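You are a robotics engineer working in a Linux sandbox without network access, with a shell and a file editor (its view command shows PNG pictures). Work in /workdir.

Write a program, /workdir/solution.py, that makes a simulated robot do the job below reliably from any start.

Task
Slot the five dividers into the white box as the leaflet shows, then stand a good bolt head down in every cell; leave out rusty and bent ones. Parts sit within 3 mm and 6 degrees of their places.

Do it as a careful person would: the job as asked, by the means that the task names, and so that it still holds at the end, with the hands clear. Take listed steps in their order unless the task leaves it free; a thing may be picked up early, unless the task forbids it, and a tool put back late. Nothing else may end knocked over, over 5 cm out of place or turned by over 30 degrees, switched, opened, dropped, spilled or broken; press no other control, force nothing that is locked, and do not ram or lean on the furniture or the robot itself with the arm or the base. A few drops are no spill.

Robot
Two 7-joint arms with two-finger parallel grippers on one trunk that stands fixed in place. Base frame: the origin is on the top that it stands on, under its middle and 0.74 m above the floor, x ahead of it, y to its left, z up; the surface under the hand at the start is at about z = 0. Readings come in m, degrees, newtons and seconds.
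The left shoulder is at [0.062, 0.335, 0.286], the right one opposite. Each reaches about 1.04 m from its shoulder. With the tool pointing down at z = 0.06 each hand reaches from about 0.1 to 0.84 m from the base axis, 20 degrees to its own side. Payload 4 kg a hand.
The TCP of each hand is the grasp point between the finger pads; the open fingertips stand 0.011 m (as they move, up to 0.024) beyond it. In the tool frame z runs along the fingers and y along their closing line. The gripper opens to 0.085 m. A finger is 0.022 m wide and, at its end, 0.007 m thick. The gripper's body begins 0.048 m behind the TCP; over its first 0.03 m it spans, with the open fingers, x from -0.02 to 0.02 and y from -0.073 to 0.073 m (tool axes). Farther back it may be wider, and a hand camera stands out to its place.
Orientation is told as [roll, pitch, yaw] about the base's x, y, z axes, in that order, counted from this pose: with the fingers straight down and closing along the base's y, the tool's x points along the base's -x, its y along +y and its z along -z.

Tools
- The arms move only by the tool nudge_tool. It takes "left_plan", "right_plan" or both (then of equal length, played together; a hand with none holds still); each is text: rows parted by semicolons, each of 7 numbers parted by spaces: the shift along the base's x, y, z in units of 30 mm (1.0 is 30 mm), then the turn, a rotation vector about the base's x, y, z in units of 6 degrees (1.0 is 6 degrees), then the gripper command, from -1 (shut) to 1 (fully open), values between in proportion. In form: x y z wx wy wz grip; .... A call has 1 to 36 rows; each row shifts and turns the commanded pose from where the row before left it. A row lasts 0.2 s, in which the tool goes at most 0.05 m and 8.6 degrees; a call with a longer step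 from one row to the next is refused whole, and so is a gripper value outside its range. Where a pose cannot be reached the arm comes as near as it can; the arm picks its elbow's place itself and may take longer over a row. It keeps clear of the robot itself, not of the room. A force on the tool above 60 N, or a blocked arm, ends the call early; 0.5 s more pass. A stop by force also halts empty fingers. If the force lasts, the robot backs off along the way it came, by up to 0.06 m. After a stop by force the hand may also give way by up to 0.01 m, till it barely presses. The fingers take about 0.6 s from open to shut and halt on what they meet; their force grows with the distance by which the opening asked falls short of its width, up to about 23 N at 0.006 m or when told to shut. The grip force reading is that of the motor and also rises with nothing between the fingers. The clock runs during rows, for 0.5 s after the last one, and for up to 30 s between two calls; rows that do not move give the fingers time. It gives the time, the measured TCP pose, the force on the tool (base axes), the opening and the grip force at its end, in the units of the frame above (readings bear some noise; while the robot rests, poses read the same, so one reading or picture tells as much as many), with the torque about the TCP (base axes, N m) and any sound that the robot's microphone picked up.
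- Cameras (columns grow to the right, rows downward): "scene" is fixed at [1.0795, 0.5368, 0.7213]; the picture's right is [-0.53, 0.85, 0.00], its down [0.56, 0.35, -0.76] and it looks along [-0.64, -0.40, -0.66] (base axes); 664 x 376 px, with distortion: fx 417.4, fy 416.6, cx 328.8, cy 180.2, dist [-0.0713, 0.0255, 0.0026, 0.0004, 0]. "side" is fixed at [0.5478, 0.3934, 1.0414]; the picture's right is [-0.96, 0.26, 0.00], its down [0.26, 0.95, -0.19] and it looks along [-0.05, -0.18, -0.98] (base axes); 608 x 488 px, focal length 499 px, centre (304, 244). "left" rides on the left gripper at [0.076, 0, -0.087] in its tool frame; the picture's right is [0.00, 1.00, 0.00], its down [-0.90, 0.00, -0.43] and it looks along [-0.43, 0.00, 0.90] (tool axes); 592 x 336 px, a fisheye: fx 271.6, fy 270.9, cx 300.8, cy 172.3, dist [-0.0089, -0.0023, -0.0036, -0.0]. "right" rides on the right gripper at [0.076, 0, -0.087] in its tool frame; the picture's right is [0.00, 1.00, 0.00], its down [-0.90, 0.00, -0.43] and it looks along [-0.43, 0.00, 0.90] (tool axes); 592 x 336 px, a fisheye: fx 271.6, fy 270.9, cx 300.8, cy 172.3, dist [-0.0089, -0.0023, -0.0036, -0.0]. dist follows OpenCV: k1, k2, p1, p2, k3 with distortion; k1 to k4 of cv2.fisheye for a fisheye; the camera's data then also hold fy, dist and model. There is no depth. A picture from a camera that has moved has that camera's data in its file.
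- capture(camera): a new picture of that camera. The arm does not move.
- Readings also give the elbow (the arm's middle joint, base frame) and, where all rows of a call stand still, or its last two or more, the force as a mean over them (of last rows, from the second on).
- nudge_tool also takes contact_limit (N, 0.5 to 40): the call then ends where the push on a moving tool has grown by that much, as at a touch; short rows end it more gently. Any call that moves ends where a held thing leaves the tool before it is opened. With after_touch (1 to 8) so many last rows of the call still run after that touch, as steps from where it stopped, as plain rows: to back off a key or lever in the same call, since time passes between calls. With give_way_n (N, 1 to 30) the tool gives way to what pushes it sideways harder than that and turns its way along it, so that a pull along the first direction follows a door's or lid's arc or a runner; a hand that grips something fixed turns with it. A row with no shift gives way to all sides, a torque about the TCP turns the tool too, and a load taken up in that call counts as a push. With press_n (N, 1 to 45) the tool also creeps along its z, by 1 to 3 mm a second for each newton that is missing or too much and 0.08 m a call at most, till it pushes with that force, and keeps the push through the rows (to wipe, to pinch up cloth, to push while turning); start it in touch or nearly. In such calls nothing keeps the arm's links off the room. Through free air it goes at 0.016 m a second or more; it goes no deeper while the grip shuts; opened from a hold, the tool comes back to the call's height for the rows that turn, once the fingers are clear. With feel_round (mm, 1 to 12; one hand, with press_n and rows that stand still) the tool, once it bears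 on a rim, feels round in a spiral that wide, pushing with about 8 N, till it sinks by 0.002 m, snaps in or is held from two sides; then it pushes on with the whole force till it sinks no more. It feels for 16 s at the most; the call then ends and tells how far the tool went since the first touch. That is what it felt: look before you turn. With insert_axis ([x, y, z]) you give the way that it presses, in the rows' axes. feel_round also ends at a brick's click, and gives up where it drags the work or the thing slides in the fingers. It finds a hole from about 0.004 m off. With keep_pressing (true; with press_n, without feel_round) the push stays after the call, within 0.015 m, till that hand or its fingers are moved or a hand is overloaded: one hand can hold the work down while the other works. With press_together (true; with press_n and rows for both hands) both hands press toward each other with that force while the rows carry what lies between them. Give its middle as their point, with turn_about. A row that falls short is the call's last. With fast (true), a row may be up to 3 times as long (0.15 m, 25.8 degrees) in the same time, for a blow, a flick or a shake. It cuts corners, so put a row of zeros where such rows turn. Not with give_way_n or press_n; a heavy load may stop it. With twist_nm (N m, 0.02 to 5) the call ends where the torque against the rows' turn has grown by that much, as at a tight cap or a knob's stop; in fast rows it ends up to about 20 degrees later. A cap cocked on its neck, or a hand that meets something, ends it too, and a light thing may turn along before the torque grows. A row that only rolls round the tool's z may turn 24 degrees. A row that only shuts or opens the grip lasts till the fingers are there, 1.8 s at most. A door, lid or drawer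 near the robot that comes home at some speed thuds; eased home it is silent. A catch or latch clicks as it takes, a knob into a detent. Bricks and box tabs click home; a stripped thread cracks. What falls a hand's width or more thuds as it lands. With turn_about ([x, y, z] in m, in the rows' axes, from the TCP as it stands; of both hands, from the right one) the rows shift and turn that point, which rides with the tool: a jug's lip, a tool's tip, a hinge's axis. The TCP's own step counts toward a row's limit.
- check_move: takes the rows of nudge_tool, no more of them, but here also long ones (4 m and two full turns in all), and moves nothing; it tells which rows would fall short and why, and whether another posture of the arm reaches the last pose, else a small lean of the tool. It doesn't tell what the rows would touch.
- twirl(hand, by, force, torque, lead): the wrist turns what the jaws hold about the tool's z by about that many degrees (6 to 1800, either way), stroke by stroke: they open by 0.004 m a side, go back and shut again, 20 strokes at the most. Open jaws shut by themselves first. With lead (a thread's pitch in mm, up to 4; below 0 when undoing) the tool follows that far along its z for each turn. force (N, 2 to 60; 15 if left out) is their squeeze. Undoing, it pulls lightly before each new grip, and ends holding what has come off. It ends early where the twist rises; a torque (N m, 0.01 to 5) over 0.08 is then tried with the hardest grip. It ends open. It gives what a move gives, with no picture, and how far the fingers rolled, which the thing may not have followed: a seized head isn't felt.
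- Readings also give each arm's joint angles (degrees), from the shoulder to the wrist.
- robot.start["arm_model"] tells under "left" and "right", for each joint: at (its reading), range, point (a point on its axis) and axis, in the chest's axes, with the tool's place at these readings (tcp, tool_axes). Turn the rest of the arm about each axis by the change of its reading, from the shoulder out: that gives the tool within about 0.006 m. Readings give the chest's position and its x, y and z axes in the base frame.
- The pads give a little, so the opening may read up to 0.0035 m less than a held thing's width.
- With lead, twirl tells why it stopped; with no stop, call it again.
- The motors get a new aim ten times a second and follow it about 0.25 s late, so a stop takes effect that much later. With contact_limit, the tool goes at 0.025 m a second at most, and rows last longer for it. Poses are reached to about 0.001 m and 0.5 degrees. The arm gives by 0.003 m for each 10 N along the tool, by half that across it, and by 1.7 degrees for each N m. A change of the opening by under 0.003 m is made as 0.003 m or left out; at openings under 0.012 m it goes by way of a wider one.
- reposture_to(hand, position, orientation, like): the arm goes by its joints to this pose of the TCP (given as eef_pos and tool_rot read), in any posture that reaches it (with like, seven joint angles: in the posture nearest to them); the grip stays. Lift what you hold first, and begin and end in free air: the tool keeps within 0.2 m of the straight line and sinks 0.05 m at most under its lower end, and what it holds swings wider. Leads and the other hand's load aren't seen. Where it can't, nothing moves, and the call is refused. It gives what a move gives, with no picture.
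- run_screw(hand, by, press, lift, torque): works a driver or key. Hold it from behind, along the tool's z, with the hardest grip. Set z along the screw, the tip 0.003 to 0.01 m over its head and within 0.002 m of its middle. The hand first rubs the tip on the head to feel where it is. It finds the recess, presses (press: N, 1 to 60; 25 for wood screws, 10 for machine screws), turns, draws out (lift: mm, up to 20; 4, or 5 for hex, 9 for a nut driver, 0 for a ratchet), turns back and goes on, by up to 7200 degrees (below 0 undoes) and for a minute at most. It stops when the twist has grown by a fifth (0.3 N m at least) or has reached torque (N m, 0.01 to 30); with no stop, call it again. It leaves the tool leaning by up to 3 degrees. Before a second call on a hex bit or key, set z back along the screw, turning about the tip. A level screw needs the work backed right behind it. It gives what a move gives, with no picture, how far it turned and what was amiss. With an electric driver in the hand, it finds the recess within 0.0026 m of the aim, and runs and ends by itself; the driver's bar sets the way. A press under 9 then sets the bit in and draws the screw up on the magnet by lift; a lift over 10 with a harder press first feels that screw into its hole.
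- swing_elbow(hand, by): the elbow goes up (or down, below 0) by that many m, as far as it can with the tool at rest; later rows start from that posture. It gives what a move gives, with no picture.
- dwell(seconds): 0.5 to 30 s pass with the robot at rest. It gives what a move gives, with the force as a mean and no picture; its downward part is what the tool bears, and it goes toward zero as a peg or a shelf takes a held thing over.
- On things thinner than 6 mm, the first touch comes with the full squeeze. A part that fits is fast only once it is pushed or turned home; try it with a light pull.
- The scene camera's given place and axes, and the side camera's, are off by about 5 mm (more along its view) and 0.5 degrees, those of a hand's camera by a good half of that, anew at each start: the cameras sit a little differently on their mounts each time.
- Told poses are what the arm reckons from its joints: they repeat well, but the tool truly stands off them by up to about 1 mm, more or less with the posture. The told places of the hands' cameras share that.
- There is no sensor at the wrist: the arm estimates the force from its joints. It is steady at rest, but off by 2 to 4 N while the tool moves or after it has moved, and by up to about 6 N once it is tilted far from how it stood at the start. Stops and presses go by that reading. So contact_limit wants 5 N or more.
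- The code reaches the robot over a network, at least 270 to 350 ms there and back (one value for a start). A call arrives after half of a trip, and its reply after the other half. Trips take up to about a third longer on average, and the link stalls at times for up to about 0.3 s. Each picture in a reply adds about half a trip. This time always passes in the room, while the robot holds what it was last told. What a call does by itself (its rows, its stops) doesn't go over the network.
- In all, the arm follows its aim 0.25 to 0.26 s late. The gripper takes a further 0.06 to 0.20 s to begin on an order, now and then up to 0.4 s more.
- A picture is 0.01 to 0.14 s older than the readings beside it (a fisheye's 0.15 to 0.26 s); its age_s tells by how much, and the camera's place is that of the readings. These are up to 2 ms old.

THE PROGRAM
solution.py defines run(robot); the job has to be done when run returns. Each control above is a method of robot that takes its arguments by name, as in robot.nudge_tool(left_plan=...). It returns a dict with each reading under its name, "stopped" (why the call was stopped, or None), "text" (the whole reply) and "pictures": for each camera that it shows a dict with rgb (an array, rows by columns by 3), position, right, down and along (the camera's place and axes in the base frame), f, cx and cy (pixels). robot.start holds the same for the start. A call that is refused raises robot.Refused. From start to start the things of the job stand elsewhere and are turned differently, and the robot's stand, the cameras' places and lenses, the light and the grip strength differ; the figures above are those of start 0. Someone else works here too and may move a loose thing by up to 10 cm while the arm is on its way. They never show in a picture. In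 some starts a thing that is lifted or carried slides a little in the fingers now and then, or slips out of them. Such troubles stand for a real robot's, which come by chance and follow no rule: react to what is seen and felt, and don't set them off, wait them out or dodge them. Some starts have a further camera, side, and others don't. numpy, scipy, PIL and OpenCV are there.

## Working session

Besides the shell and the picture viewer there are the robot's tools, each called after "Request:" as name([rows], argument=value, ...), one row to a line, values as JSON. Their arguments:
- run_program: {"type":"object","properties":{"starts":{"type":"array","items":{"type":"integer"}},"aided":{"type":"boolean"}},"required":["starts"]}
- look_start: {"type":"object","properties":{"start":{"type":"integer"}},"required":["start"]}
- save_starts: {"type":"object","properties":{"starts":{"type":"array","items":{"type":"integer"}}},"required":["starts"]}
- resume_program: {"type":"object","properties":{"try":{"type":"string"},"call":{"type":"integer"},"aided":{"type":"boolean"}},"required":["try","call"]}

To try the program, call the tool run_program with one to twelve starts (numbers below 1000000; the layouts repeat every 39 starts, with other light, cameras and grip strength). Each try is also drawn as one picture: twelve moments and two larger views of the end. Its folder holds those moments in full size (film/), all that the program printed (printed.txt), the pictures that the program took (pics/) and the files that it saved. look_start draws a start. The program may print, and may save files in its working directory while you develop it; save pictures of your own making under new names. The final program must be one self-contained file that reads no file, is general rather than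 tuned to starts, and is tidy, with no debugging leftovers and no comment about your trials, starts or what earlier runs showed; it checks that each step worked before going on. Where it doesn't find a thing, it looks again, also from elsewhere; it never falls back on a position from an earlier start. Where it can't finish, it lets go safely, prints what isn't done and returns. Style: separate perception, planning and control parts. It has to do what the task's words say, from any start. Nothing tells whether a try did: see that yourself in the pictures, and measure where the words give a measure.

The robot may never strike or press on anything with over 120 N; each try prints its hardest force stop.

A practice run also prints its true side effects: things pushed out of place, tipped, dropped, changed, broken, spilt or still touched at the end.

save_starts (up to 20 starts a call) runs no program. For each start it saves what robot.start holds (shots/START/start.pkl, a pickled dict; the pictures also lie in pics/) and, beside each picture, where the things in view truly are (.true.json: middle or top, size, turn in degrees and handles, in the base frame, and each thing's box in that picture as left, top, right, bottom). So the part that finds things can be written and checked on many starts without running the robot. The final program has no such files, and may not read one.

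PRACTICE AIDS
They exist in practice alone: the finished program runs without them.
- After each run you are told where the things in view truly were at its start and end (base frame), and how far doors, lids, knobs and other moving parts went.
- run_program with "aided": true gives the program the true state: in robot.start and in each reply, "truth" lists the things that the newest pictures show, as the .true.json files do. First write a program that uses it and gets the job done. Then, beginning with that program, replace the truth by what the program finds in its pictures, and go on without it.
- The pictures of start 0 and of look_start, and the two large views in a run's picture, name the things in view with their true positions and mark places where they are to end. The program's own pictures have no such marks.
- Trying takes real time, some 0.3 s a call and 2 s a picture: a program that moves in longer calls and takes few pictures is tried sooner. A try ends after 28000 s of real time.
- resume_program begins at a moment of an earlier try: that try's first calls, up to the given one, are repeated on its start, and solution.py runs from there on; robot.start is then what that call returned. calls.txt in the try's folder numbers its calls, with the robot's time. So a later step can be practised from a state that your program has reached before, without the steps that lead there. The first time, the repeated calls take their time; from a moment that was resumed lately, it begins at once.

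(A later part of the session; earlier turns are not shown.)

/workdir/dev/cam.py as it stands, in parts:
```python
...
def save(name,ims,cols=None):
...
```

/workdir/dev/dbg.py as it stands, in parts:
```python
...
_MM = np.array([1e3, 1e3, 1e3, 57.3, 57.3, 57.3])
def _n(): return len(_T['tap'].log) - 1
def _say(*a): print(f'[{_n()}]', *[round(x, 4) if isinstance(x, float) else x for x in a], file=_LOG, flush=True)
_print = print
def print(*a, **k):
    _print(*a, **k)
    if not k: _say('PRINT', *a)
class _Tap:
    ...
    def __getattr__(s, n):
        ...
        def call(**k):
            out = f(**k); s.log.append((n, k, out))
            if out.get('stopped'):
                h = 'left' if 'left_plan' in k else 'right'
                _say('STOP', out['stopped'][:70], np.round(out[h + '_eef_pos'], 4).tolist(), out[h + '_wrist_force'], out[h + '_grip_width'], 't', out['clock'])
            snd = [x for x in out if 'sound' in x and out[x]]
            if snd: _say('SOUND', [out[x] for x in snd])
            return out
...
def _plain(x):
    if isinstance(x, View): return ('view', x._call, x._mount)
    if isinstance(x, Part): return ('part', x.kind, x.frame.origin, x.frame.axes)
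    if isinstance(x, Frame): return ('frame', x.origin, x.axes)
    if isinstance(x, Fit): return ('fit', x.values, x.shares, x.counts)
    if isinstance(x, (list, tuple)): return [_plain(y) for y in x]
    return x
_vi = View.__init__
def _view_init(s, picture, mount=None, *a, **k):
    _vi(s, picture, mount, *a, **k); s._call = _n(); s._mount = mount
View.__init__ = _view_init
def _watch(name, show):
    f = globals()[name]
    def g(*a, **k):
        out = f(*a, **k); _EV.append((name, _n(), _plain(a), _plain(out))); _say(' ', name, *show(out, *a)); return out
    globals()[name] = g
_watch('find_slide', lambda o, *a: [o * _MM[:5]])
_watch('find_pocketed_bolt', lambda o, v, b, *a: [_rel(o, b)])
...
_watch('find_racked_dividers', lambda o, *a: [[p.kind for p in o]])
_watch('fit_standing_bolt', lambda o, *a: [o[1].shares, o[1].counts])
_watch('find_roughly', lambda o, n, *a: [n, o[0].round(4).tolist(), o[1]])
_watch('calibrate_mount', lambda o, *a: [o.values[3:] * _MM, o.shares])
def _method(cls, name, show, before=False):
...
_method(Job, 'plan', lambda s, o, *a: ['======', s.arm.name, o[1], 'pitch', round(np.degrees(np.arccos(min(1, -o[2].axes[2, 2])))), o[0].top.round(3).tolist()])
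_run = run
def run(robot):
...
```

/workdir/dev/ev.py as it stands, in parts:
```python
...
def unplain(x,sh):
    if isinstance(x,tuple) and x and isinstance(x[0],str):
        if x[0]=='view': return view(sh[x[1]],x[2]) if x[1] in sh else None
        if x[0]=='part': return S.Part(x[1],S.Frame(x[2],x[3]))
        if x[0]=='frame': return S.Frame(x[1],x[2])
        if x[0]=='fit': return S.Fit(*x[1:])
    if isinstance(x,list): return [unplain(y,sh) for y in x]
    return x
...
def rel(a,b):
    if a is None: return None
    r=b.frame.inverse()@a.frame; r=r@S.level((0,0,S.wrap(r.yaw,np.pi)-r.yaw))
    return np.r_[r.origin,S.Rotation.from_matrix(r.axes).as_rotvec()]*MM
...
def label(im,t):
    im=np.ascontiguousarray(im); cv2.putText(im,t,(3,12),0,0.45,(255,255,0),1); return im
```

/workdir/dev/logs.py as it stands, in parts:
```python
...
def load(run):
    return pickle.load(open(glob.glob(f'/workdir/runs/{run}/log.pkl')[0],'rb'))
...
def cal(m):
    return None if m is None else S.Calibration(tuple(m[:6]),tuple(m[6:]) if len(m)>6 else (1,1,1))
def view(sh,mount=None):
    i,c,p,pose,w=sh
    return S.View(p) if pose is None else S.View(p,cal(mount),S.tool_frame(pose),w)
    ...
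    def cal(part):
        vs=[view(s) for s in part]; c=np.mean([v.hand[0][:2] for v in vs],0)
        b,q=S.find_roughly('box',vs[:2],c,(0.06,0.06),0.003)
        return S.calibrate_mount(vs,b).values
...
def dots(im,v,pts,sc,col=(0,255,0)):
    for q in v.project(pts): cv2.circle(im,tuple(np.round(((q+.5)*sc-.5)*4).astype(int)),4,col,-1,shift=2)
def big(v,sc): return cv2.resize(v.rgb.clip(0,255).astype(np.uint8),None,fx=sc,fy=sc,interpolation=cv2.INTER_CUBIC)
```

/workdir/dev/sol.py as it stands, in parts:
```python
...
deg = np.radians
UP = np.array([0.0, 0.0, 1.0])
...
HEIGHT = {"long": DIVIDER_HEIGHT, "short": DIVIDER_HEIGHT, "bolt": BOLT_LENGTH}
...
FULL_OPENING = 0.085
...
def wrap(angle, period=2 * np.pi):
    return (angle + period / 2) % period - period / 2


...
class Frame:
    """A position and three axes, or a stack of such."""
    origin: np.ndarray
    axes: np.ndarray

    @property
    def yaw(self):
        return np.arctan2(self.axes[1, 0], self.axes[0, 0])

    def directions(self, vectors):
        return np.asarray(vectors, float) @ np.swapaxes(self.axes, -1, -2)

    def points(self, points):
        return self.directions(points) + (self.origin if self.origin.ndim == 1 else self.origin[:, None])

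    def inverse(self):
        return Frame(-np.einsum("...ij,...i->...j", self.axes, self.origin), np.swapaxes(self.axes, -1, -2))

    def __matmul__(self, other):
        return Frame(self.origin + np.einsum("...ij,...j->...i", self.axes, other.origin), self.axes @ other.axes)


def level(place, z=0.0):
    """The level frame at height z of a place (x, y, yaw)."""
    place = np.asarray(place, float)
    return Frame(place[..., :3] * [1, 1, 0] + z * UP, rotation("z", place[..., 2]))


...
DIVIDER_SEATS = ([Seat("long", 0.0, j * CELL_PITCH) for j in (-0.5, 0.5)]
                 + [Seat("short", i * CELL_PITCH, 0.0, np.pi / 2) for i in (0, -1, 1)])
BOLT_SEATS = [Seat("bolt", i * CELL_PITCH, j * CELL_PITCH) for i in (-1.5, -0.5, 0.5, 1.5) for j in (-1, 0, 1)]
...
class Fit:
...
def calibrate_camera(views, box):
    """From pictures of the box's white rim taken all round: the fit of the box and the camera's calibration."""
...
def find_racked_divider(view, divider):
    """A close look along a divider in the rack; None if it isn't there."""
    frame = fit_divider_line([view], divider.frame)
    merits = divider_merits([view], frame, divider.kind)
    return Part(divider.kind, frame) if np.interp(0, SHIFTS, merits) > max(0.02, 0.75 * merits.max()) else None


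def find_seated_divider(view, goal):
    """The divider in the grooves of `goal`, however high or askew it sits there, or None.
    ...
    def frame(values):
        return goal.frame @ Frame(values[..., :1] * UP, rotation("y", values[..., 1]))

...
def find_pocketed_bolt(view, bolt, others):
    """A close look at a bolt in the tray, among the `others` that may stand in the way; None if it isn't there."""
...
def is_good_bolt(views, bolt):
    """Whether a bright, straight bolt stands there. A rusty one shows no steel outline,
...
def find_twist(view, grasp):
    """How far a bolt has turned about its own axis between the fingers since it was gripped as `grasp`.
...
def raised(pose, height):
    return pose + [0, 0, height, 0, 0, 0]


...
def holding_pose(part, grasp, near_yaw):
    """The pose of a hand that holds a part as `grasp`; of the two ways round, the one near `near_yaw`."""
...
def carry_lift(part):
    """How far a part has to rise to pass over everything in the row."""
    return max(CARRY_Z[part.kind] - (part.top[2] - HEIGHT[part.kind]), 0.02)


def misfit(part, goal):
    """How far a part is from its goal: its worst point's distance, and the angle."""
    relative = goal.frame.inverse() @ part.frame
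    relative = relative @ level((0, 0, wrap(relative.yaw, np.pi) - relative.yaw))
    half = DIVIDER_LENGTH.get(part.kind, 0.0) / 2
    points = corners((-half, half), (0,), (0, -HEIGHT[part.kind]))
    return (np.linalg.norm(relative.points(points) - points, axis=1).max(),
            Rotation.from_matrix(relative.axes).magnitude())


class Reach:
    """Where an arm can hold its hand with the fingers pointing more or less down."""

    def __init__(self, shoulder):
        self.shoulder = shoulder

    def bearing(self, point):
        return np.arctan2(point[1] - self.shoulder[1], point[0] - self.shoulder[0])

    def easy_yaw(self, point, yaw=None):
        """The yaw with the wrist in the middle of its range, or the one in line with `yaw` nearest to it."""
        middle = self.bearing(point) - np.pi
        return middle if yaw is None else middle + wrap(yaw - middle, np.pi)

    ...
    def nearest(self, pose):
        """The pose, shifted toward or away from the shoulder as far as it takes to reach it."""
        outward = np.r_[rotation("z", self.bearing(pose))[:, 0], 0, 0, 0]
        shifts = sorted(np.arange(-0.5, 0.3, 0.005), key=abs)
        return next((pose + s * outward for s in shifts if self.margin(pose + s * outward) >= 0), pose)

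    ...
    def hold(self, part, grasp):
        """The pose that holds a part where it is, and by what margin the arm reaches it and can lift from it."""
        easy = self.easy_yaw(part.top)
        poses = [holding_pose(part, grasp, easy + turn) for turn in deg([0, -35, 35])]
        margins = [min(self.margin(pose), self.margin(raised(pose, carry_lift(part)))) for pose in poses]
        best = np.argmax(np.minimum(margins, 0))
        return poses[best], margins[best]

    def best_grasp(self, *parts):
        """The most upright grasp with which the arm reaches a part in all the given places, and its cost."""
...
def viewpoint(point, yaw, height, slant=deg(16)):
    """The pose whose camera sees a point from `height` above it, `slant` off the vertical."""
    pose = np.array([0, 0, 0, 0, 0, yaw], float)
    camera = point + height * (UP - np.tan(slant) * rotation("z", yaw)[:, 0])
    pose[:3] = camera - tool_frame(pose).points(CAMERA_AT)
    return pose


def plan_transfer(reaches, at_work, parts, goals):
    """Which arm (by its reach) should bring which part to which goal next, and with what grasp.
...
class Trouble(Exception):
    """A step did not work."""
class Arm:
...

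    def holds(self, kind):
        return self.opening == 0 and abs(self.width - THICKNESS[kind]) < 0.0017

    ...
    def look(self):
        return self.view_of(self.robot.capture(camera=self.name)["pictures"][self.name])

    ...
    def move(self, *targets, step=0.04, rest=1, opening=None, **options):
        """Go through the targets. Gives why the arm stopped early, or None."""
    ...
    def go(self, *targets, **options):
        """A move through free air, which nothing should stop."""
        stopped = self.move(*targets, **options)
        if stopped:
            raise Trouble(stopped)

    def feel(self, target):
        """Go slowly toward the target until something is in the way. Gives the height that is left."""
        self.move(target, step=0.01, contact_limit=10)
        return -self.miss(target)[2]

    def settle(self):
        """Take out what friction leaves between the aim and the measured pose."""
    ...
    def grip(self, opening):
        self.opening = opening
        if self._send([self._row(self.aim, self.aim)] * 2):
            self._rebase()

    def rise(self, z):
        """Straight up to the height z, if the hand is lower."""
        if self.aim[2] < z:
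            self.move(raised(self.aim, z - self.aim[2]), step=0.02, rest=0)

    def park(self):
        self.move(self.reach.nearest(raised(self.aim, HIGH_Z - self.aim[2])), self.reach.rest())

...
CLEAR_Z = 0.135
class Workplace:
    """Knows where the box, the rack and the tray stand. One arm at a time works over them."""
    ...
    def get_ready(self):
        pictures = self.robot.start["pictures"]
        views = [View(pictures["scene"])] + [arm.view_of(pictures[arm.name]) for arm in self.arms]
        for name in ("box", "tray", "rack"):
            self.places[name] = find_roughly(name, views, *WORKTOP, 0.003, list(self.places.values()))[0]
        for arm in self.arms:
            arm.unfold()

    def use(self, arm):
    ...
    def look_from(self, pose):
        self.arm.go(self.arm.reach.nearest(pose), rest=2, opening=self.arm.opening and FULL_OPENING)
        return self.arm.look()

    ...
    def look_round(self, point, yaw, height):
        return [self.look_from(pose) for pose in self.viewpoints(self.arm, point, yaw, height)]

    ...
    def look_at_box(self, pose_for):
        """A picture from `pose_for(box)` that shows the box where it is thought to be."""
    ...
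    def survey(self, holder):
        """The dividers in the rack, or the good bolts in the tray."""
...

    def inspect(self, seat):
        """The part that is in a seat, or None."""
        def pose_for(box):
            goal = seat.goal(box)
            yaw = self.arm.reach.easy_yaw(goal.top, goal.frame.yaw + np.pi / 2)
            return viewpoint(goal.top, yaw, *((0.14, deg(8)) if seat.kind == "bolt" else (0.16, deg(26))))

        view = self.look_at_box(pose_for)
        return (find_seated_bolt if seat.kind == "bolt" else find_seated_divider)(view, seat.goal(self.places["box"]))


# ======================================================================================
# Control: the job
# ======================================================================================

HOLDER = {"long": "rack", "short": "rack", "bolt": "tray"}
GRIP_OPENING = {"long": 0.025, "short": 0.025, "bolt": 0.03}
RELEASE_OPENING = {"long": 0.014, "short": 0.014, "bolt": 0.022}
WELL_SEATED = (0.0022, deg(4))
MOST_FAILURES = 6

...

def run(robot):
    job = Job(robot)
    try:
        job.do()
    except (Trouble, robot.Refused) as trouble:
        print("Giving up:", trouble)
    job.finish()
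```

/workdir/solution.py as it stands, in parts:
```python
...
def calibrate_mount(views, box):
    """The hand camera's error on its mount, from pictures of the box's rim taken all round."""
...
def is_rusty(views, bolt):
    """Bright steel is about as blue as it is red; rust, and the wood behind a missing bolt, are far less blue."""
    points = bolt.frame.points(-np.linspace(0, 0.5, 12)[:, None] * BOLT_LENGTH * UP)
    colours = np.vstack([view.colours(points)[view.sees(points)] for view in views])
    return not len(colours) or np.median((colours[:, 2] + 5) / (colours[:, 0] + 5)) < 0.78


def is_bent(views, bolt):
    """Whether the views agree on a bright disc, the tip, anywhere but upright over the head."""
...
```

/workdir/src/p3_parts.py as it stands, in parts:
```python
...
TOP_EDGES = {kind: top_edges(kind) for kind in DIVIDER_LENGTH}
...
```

```bash
cd /workdir; grep -n "find_slide\|slid(\|is_rusty\|is_bent\|calibrate_mount\|\.mount" src/*.py; cat > dev/t34.py <<'E'
from ev import *
ims=[]
for s in [0,1,2,5,6,7,8,9,10,11,12,13]:
    E=pickle.load(open(f'E9_{s}.pkl','rb')); line=''
    for n,i,sh,m,a,o in E:
        if n=='find_seated_divider':
            g=unplain(a,{})[0]; v=view(sh,m); b=S.find_seated_divider(v,g)
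            line+=' None' if b is None else ' [%.1f %.1f]'%(rel(b,g)[2],rel(b,g)[4])
            if b is None or S.misfit(b,g)[0]>0.0018:
                im=big(v,2); dots(im,v,g.frame.points(S.TOP_EDGES[g.kind].points),2,(255,0,0))
                if b: dots(im,v,b.frame.points(S.TOP_EDGES[g.kind].points),2)
                ims.append(label(im[50:550,300:900],f'{s}:{i}'))
    print(s,line)
save('a.png',ims[:6],3)
E
cd dev; python3 t34.py
```

```text
src/p1_view.py:26:        self.remount(calibration.mount)
src/p6_job.py:39:        if arm.mount is None:
src/p6_job.py:75:            fit = calibrate_mount(views, self.places["box"])
src/p6_job.py:77:                self.arm.mount = fit.values[3:]
src/p6_job.py:116:            if seen and not is_rusty(seen, bolt) and not is_bent(seen, bolt):
src/p6_job.py:243:            held = slid(grasp, find_slide(view, seat.kind, grasp))
0  [-0.2 0.3] [-0.9 0.1] [-1.6 -0.5] [-0.5 -0.3] [-0.3 0.0]
1  [0.2 -0.2] [-0.2 0.4] [-0.0 -1.6] [-0.5 -0.5] [-0.8 -0.5]
2  [0.3 -0.5] [0.2 0.2] [-0.7 -0.2] [-1.0 0.0] [0.5 0.3]
5  [-1.2 -0.1] [0.3 0.1] [-0.7 0.6] [-0.8 1.3] [0.1 0.5]
6  [1.2 0.5] [-1.0 -0.7] [-0.9 -1.7] [-0.7 -1.0] [-0.2 0.4] [-0.1 0.3]
7  [-1.7 -0.0] [-0.3 0.7] [-0.2 0.1] [-1.1 -0.3] [-0.9 -0.4]
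8  [0.5 -0.1] [-0.4 1.1] [-0.4 -0.5] [0.8 -0.4] [0.4 -0.5]
9  None
10  [-0.7 -0.6] [-0.2 -0.2] [-0.4 -0.3] [-0.5 -0.0] [0.3 0.5]
11  [-1.0 0.5] [1.0 -0.1] [0.7 -0.1] [-0.4 0.7] [0.8 0.0]
12  [0.5 0.6] [0.0 0.6] [-0.0 1.0] [-0.8 0.4] [-1.4 0.1]
13  [0.9 0.3] [-0.0 0.4] [-0.9 1.3] [0.0 0.3] [-0.1 0.6] [0.3 1.3]
```

View /workdir/view/a.png

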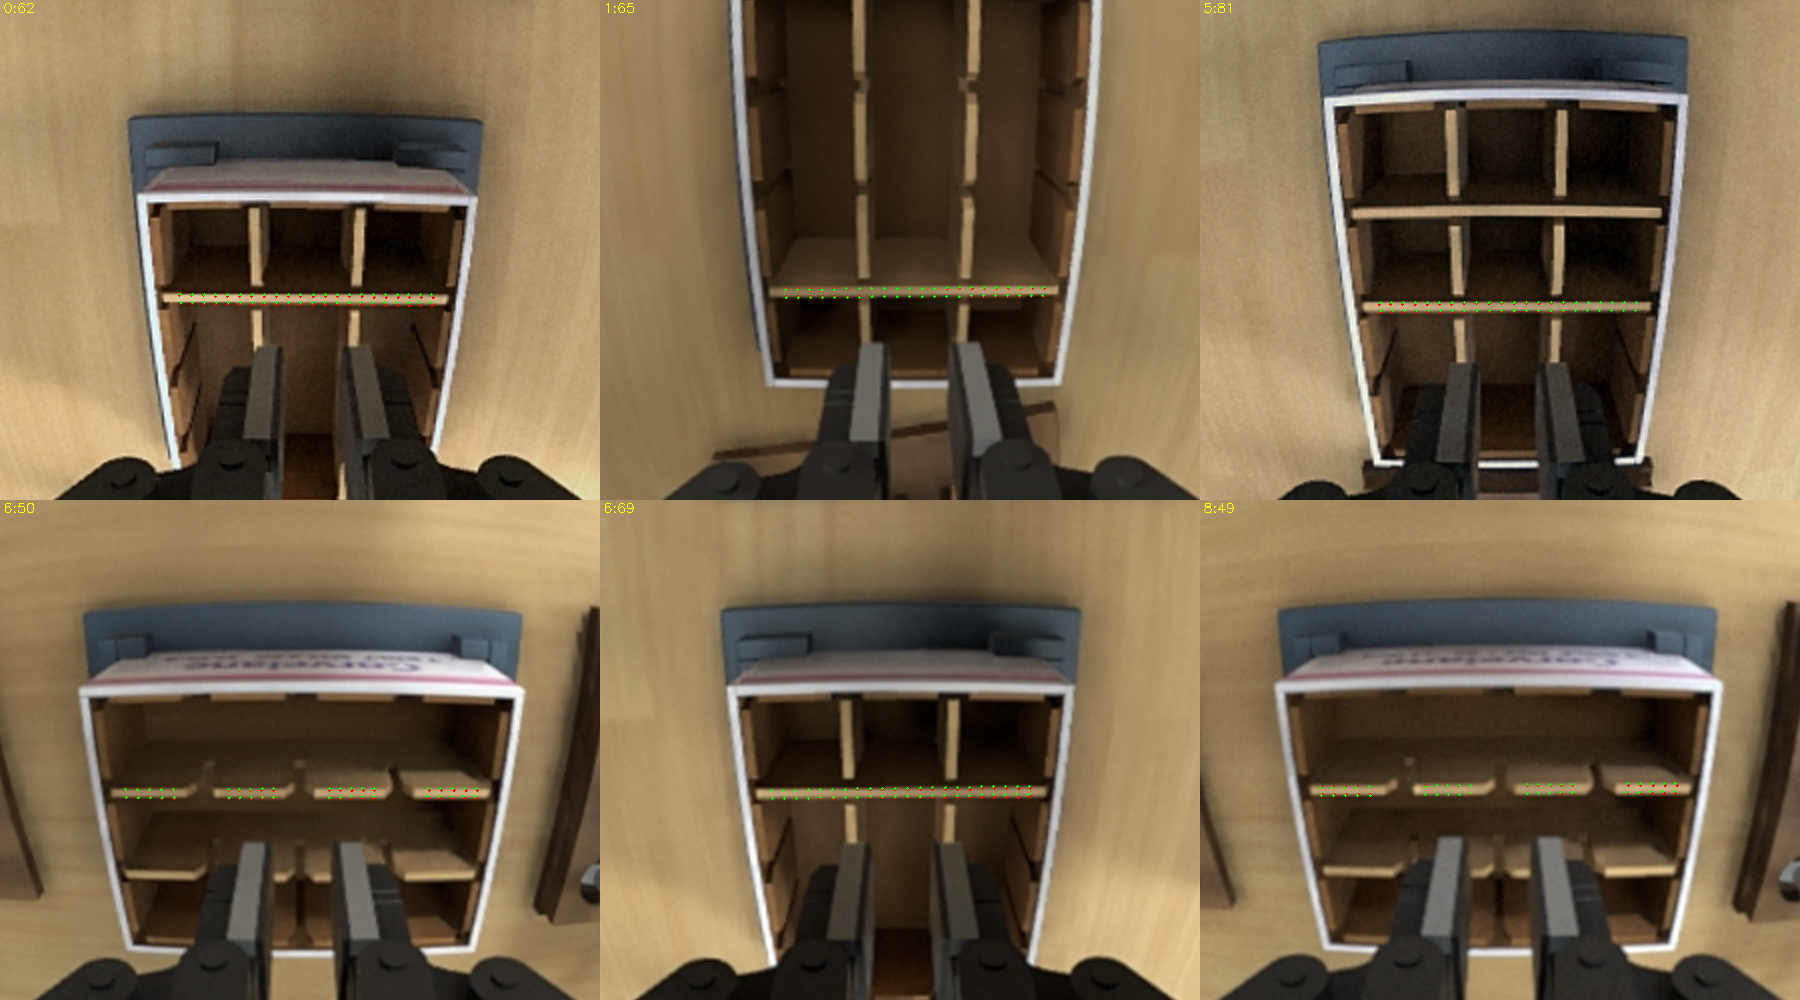

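```bash
cd /workdir; cat > dev/ed.py <<'E'
def sub(f,a,b):
    f='/workdir/src/'+f; s=open(f).read(); assert s.count(a)==1,(f,a,s.count(a)); open(f,'w').write(s.replace(a,b))
def cut(f,a,b,new=''):
    f='/workdir/src/'+f; s=open(f).read(); i=s.index(a); j=s.index(b,i) if b else len(s); open(f,'w').write(s[:i]+new+s[j:])
p0,p1,p2,p3,p4,p5,p6='p0_head.py p1_view.py p2_fit.py p3_parts.py p4_plan.py p5_arm.py p6_job.py'.split()
E
cd dev; python3 - <<'E'
from ed import *
cut(p4,'def misfit','class Reach','''def misfit(part, goal):
    """How far a part is from its goal: the distance of its middle, and the angle."""
    relative = goal.frame.inverse() @ part.frame
    relative = relative @ level((0, 0, wrap(relative.yaw, np.pi) - relative.yaw))
    middle = -HEIGHT[part.kind] / 2 * UP
    return np.linalg.norm(relative.points(middle) - middle), Rotation.from_matrix(relative.axes).magnitude()


''')
sub(p6,'arm.mount is None','arm.calibration is None')
sub(p6,'fit = calibrate_mount(views','fit, calibration = calibrate_camera(views')
sub(p6,'self.arm.mount = fit.values[3:]','self.arm.calibration = calibration')
sub(p6,'if seen and not is_rusty(seen, bolt) and not is_bent(seen, bolt):','if seen and is_good_bolt(seen, bolt):')
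cut(p6,'    def inspect','# =====','''    def inspect(self, seat):
        """The part that is in a seat, or None if it shows neither from the one side nor from the other."""
        def pose_for(box):
            goal = seat.goal(box)
            yaw = self.arm.reach.easy_yaw(goal.top, goal.frame.yaw + np.pi / 2)
            yaw += turn * np.sign(self.arm.reach.easy_yaw(goal.top) - yaw)
            return viewpoint(goal.top, yaw, *((0.14, deg(8)) if seat.kind == "bolt" else (0.16, deg(26))))

        find = find_seated_bolt if seat.kind == "bolt" else find_seated_divider
        for turn in (0.0, np.pi / 2 if seat.kind == "bolt" else np.pi / 6):
            part = find(self.look_at_box(pose_for), seat.goal(self.places["box"]))
            if part:
                return part
        return None


''')
cut(p6,'MOST_FAILURES','def run(robot)','''LONGEST_SLIDE = 0.013
MOST_FAILURES = 6


class Job:
    """`filled` are the seats seen to be right; `doubtful` ones have to be looked at before anything else."""

    def __init__(self, robot):
        self.work = Workplace(robot)
        self.stock = {}
        self.filled = set()
        self.doubtful = []
        self.taken_at = None

    @property
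    def arm(self):
        return self.work.arm

    def goal(self, seat):
        return seat.goal(self.work.places["box"])

    def do(self):
        self.work.get_ready()
        for kind in ("long", "short", "bolt"):
            self.fill_all([seat for seat in DIVIDER_SEATS + BOLT_SEATS if seat.kind == kind])

    def fill_all(self, seats):
        failures = 0
        while empty := [seat for seat in seats if seat not in self.filled]:
            try:
                if self.doubtful:
                    self.check(self.doubtful[0])
                    self.doubtful.pop(0)
                else:
                    self.fill_next(empty)
            except Trouble as trouble:
                print("Trouble:", trouble)
                failures += 1
                if failures == MOST_FAILURES:
                    raise
                self.stock.clear()
                self.let_go()
            if any(seat in self.filled for seat in empty):
                failures = 0

    def parts(self, kind):
        holder = HOLDER[kind]
        if not any(part.kind == kind for part in self.stock.get(holder, [])):
            self.stock[holder] = self.work.survey(holder)
        return [part for part in self.stock[holder] if part.kind == kind]

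    def plan(self, parts, seats):
        goals = {self.goal(seat): seat for seat in seats}
        reaches = [arm.reach for arm in self.work.arms]
        reach, part, goal, grasp = plan_transfer(reaches, self.arm.reach, parts, list(goals))
        self.work.use(self.work.arms[reaches.index(reach)])
        return part, goals[goal], grasp

    def fill_next(self, seats):
        kind = seats[0].kind
        parts = self.parts(kind)
        if not parts:
            self.work.dev_stray(kind)
            raise SystemError(f"no part is left for the {seats[0]}")
        part, seat, grasp = self.plan(parts, seats)
        self.stock[HOLDER[kind]].remove(part)
        self.take(self.approach(part, grasp), grasp)
        self.doubtful.append(seat)
        self.put(seat, grasp)

    def check(self, seat):
        """Look at a seat, and set its part again while that sits badly."""
        self.filled.discard(seat)
        for _ in range(4):
            part = self.work.inspect(seat)
            if part is None:
                return
            if np.less_equal(misfit(part, self.goal(seat)), WELL_SEATED).all():
                self.filled.add(seat)
                return
            print(f"The {seat} sits badly; setting it again.")
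            grasp = self.arm.reach.best_grasp(part)[0]
            self.arm.go(raised(self.arm.reach.hold(part, grasp)[0], 0.04), opening=RELEASE_OPENING[seat.kind])
            self.take(part, grasp)
            self.put(seat, grasp)
        raise Trouble(f"the {seat} does not stay in its place")

    def approach(self, part, grasp):
        """Hover over a part in its holder and see where exactly it is."""
        pose = self.arm.reach.hold(part, grasp)[0]
        self.arm.go(raised(pose, 0.04 if part.kind == "bolt" else 0.075), rest=2, opening=GRIP_OPENING[part.kind])
        view = self.arm.look()
        if part.kind == "bolt":
            found = find_pocketed_bolt(view, part, self.stock["tray"])
        else:
            found = find_racked_divider(view, part)
        if not found:
            raise Trouble(f"a part is no longer where it was in the {HOLDER[part.kind]}")
        return found

    def take(self, part, grasp):
        pose = holding_pose(part, grasp, self.arm.aim[5])
        self.arm.go(raised(pose, 0.02))
        self.arm.settle()
        if self.arm.feel(pose) > 0.003:
            raise Trouble("the fingers met something on their way down")
        self.arm.grip(0)
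        if not self.arm.holds(part.kind):
            self.arm.grip(RELEASE_OPENING[part.kind])
            raise Trouble("the fingers did not close on the part")
        self.taken_at = part, pose
        self.arm.go(raised(pose, 0.02), raised(pose, carry_lift(part)), step=0.02, rest=0)

    def put(self, seat, grasp):
        def hover(box):
            return raised(self.arm.reach.hold(seat.goal(box), grasp)[0], carry_lift(seat.goal(box)))

        for _ in range(2):
            view = self.work.look_at_box(hover)
            held = grasp @ level((0, 0, find_twist(view, grasp))) if seat.kind == "bolt" else grasp
            pose = holding_pose(self.goal(seat), held, self.arm.aim[5])
            if self.lower(seat.kind, pose) < LONGEST_SLIDE:
                self.arm.grip(RELEASE_OPENING[seat.kind])
                self.arm.rise(CLEAR_Z)
                return
            print(f"The {seat} caught on its way in.")
            self.arm.rise(hover(self.work.places["box"])[2])
        raise Trouble(f"the {seat} does not go in")

    def lower(self, kind, pose):
        """Bring the held part straight down until it stands on something. Gives the height that is left."""
        self.arm.go(raised(pose, HEIGHT[kind] + 0.009), step=0.02)
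        self.arm.settle()
        left = self.arm.feel(raised(pose, -0.001))
        if not self.arm.holds(kind):
            raise Trouble("the part has left the fingers")
        return left

    def let_go(self):
        """Set down what the hand still holds where it was taken from, and lift the hand clear."""
        if self.taken_at and self.arm.holds(self.taken_at[0].kind):
            part, pose = self.taken_at
            above = raised(pose, carry_lift(part))
            self.arm.rise(above[2])
            self.arm.move(above)
            self.arm.feel(raised(pose, -0.001))
            self.arm.grip(RELEASE_OPENING[part.kind])
        self.arm.rise(CLEAR_Z)

    def finish(self):
        if self.arm:
            self.let_go()
            self.arm.park()
        for seat in DIVIDER_SEATS + BOLT_SEATS:
            if seat not in self.filled:
                print("Not done:", seat)
        if len(self.filled) == len(DIVIDER_SEATS + BOLT_SEATS):
            print("All five dividers and twelve bolts are in place.")


''')
sub(p6,'except (Trouble, robot.Refused)','except (Trouble, robot.Refused, SystemError)')
sub(p6,'self.arm.go(self.arm.reach.nearest(pose), rest=2, opening=self.arm.opening and FULL_OPENING)','opening = 0.0 if self.arm.holds_something else FULL_OPENING\n        self.arm.go(self.arm.reach.nearest(pose), rest=2, opening=opening)')
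sub(p5,'    def holds(self, kind):','''    @property
    def holds_something(self):
        return self.opening == 0 and self.width > 0.0012

    def holds(self, kind):''')
s=open('dbg.py').read()
s=s.replace("""def print(*a, **k):
    _print(*a, **k)
    if not k: _say('PRINT', *a)""","""def print(*a, **k):
    if k: _print(*a, **k)
    else: _say('PRINT', *a)""")
s=s.replace("""def _view_init(s, picture, mount=None, *a, **k):
    _vi(s, picture, mount, *a, **k); s._call = _n(); s._mount = mount""","""def _view_init(s, picture, cal=None, *a, **k):
    _vi(s, picture, cal, *a, **k); s._call = _n(); s._mount = cal and np.r_[cal.mount, cal.gains]""")
s=s.replace("    if isinstance(x, Fit):","    if isinstance(x, Calibration): return np.r_[x.mount, x.gains]\n    if isinstance(x, Fit):")
s=s.replace("_watch('find_slide', lambda o, *a: [o * _MM[:5]])","_watch('find_twist', lambda o, *a: [round(o * 57.3, 1)])")
s=s.replace("_watch('fit_standing_bolt', lambda o, *a: [o[1].shares, o[1].counts])\n","")
s=s.replace("_watch('calibrate_mount', lambda o, *a: [o.values[3:] * _MM, o.shares])","_watch('calibrate_camera', lambda o, *a: [o[0].values[3:] * _MM, o[0].shares, np.array(o[1].gains)])")
s=s.replace("_run = run","""def _dev_stray(s, kind):
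    for name in (HOLDER[kind], 'box'):
        for turn in (0, np.pi / 4):
            s.look_round(s.middle(name), s.places[name][2] + turn, 0.22)
    _say('STRAY', kind, {k: v.round(4).tolist() for k, v in s.places.items()})
Workplace.dev_stray = _dev_stray
_run = run""")
s=s.replace("            if out.get('stopped'):","            if out.get('stopped') or (n == 'nudge_tool' and 'left the tool' in out['text']):")
s=s.replace("out['stopped'][:70]","str(out['stopped'])[:70]")
open('dbg.py','w').write(s)
E
./build.sh; python3 -m pyflakes sol.py 2>&1 | head; cat sol.py dbg.py > ../solution.py; python3 - <<'E'
import sys; sys.path.insert(0,'/workdir/dev')
from logs import *
L=load('008_start2'); print(L[134][2]['text'][:900]); print([k for k in L[134][2]])
E
```

```text
python3.13: No module named pyflakes
clock: 264.0
left_eef_pos: [0.3729, 0.2185, 0.1777]
left_tool_rot: [-0.5, -0.1, 79.4]
left_wrist_force: [-0.6, 0.2, -0.3]
left_moment: [-0.05, -0.24, -0.39]
left_grip_width: 0.0
left_finger_force: 34.6
left_joint angles: [-13.8, 17.7, -41.4, 117.5, 15.6, 49.7, 64.2]
left_elbow: [0.1792, 0.3658, 0.6879]
right_eef_pos: [0.3833, -0.3937, 0.3801]
right_tool_rot: [-0.1, 0.1, 169.3]
right_wrist_force: [-1.2, 0.6, -0.8]
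right_moment: [0.0, -0.44, 0.08]
right_grip_width: 0.0851
right_finger_force: 0.2
right_joint angles: [-11.3, 2.1, 0.1, 91.0, -0.1, 86.9, 0.8]
right_elbow: [0.074, -0.3381, 0.706]
left joints allow a turn about the tool's z of: [180.0, -260.0]
chest position: [0.0001, 0.0001, 0.2859]
chest axes: [[1.0, 0.0, 0.0], [0.0, 1.0, 0.0], [0.0, 0.0, 1.0]]
stopped in row 6 (left hand): the held thing left the tool; the commanded pose is now the measured one
['stopped', 'text', 'clock', 'left_eef_pos', 'left_tool_rot', 'left_wrist_force', 'left_moment', 'left_grip_width', 'left_finger_force', 'left_joint angles', 'left_elbow', 'right_eef_pos', 'right_tool_rot', 'right_wrist_force', 'right_moment', 'right_grip_width', 'right_finger_force', 'right_joint angles', 'right_elbow', "left joints allow a turn about the tool's z of", 'chest position', 'chest axes', 'stopped in row 6 (left hand)', 'pictures']
```

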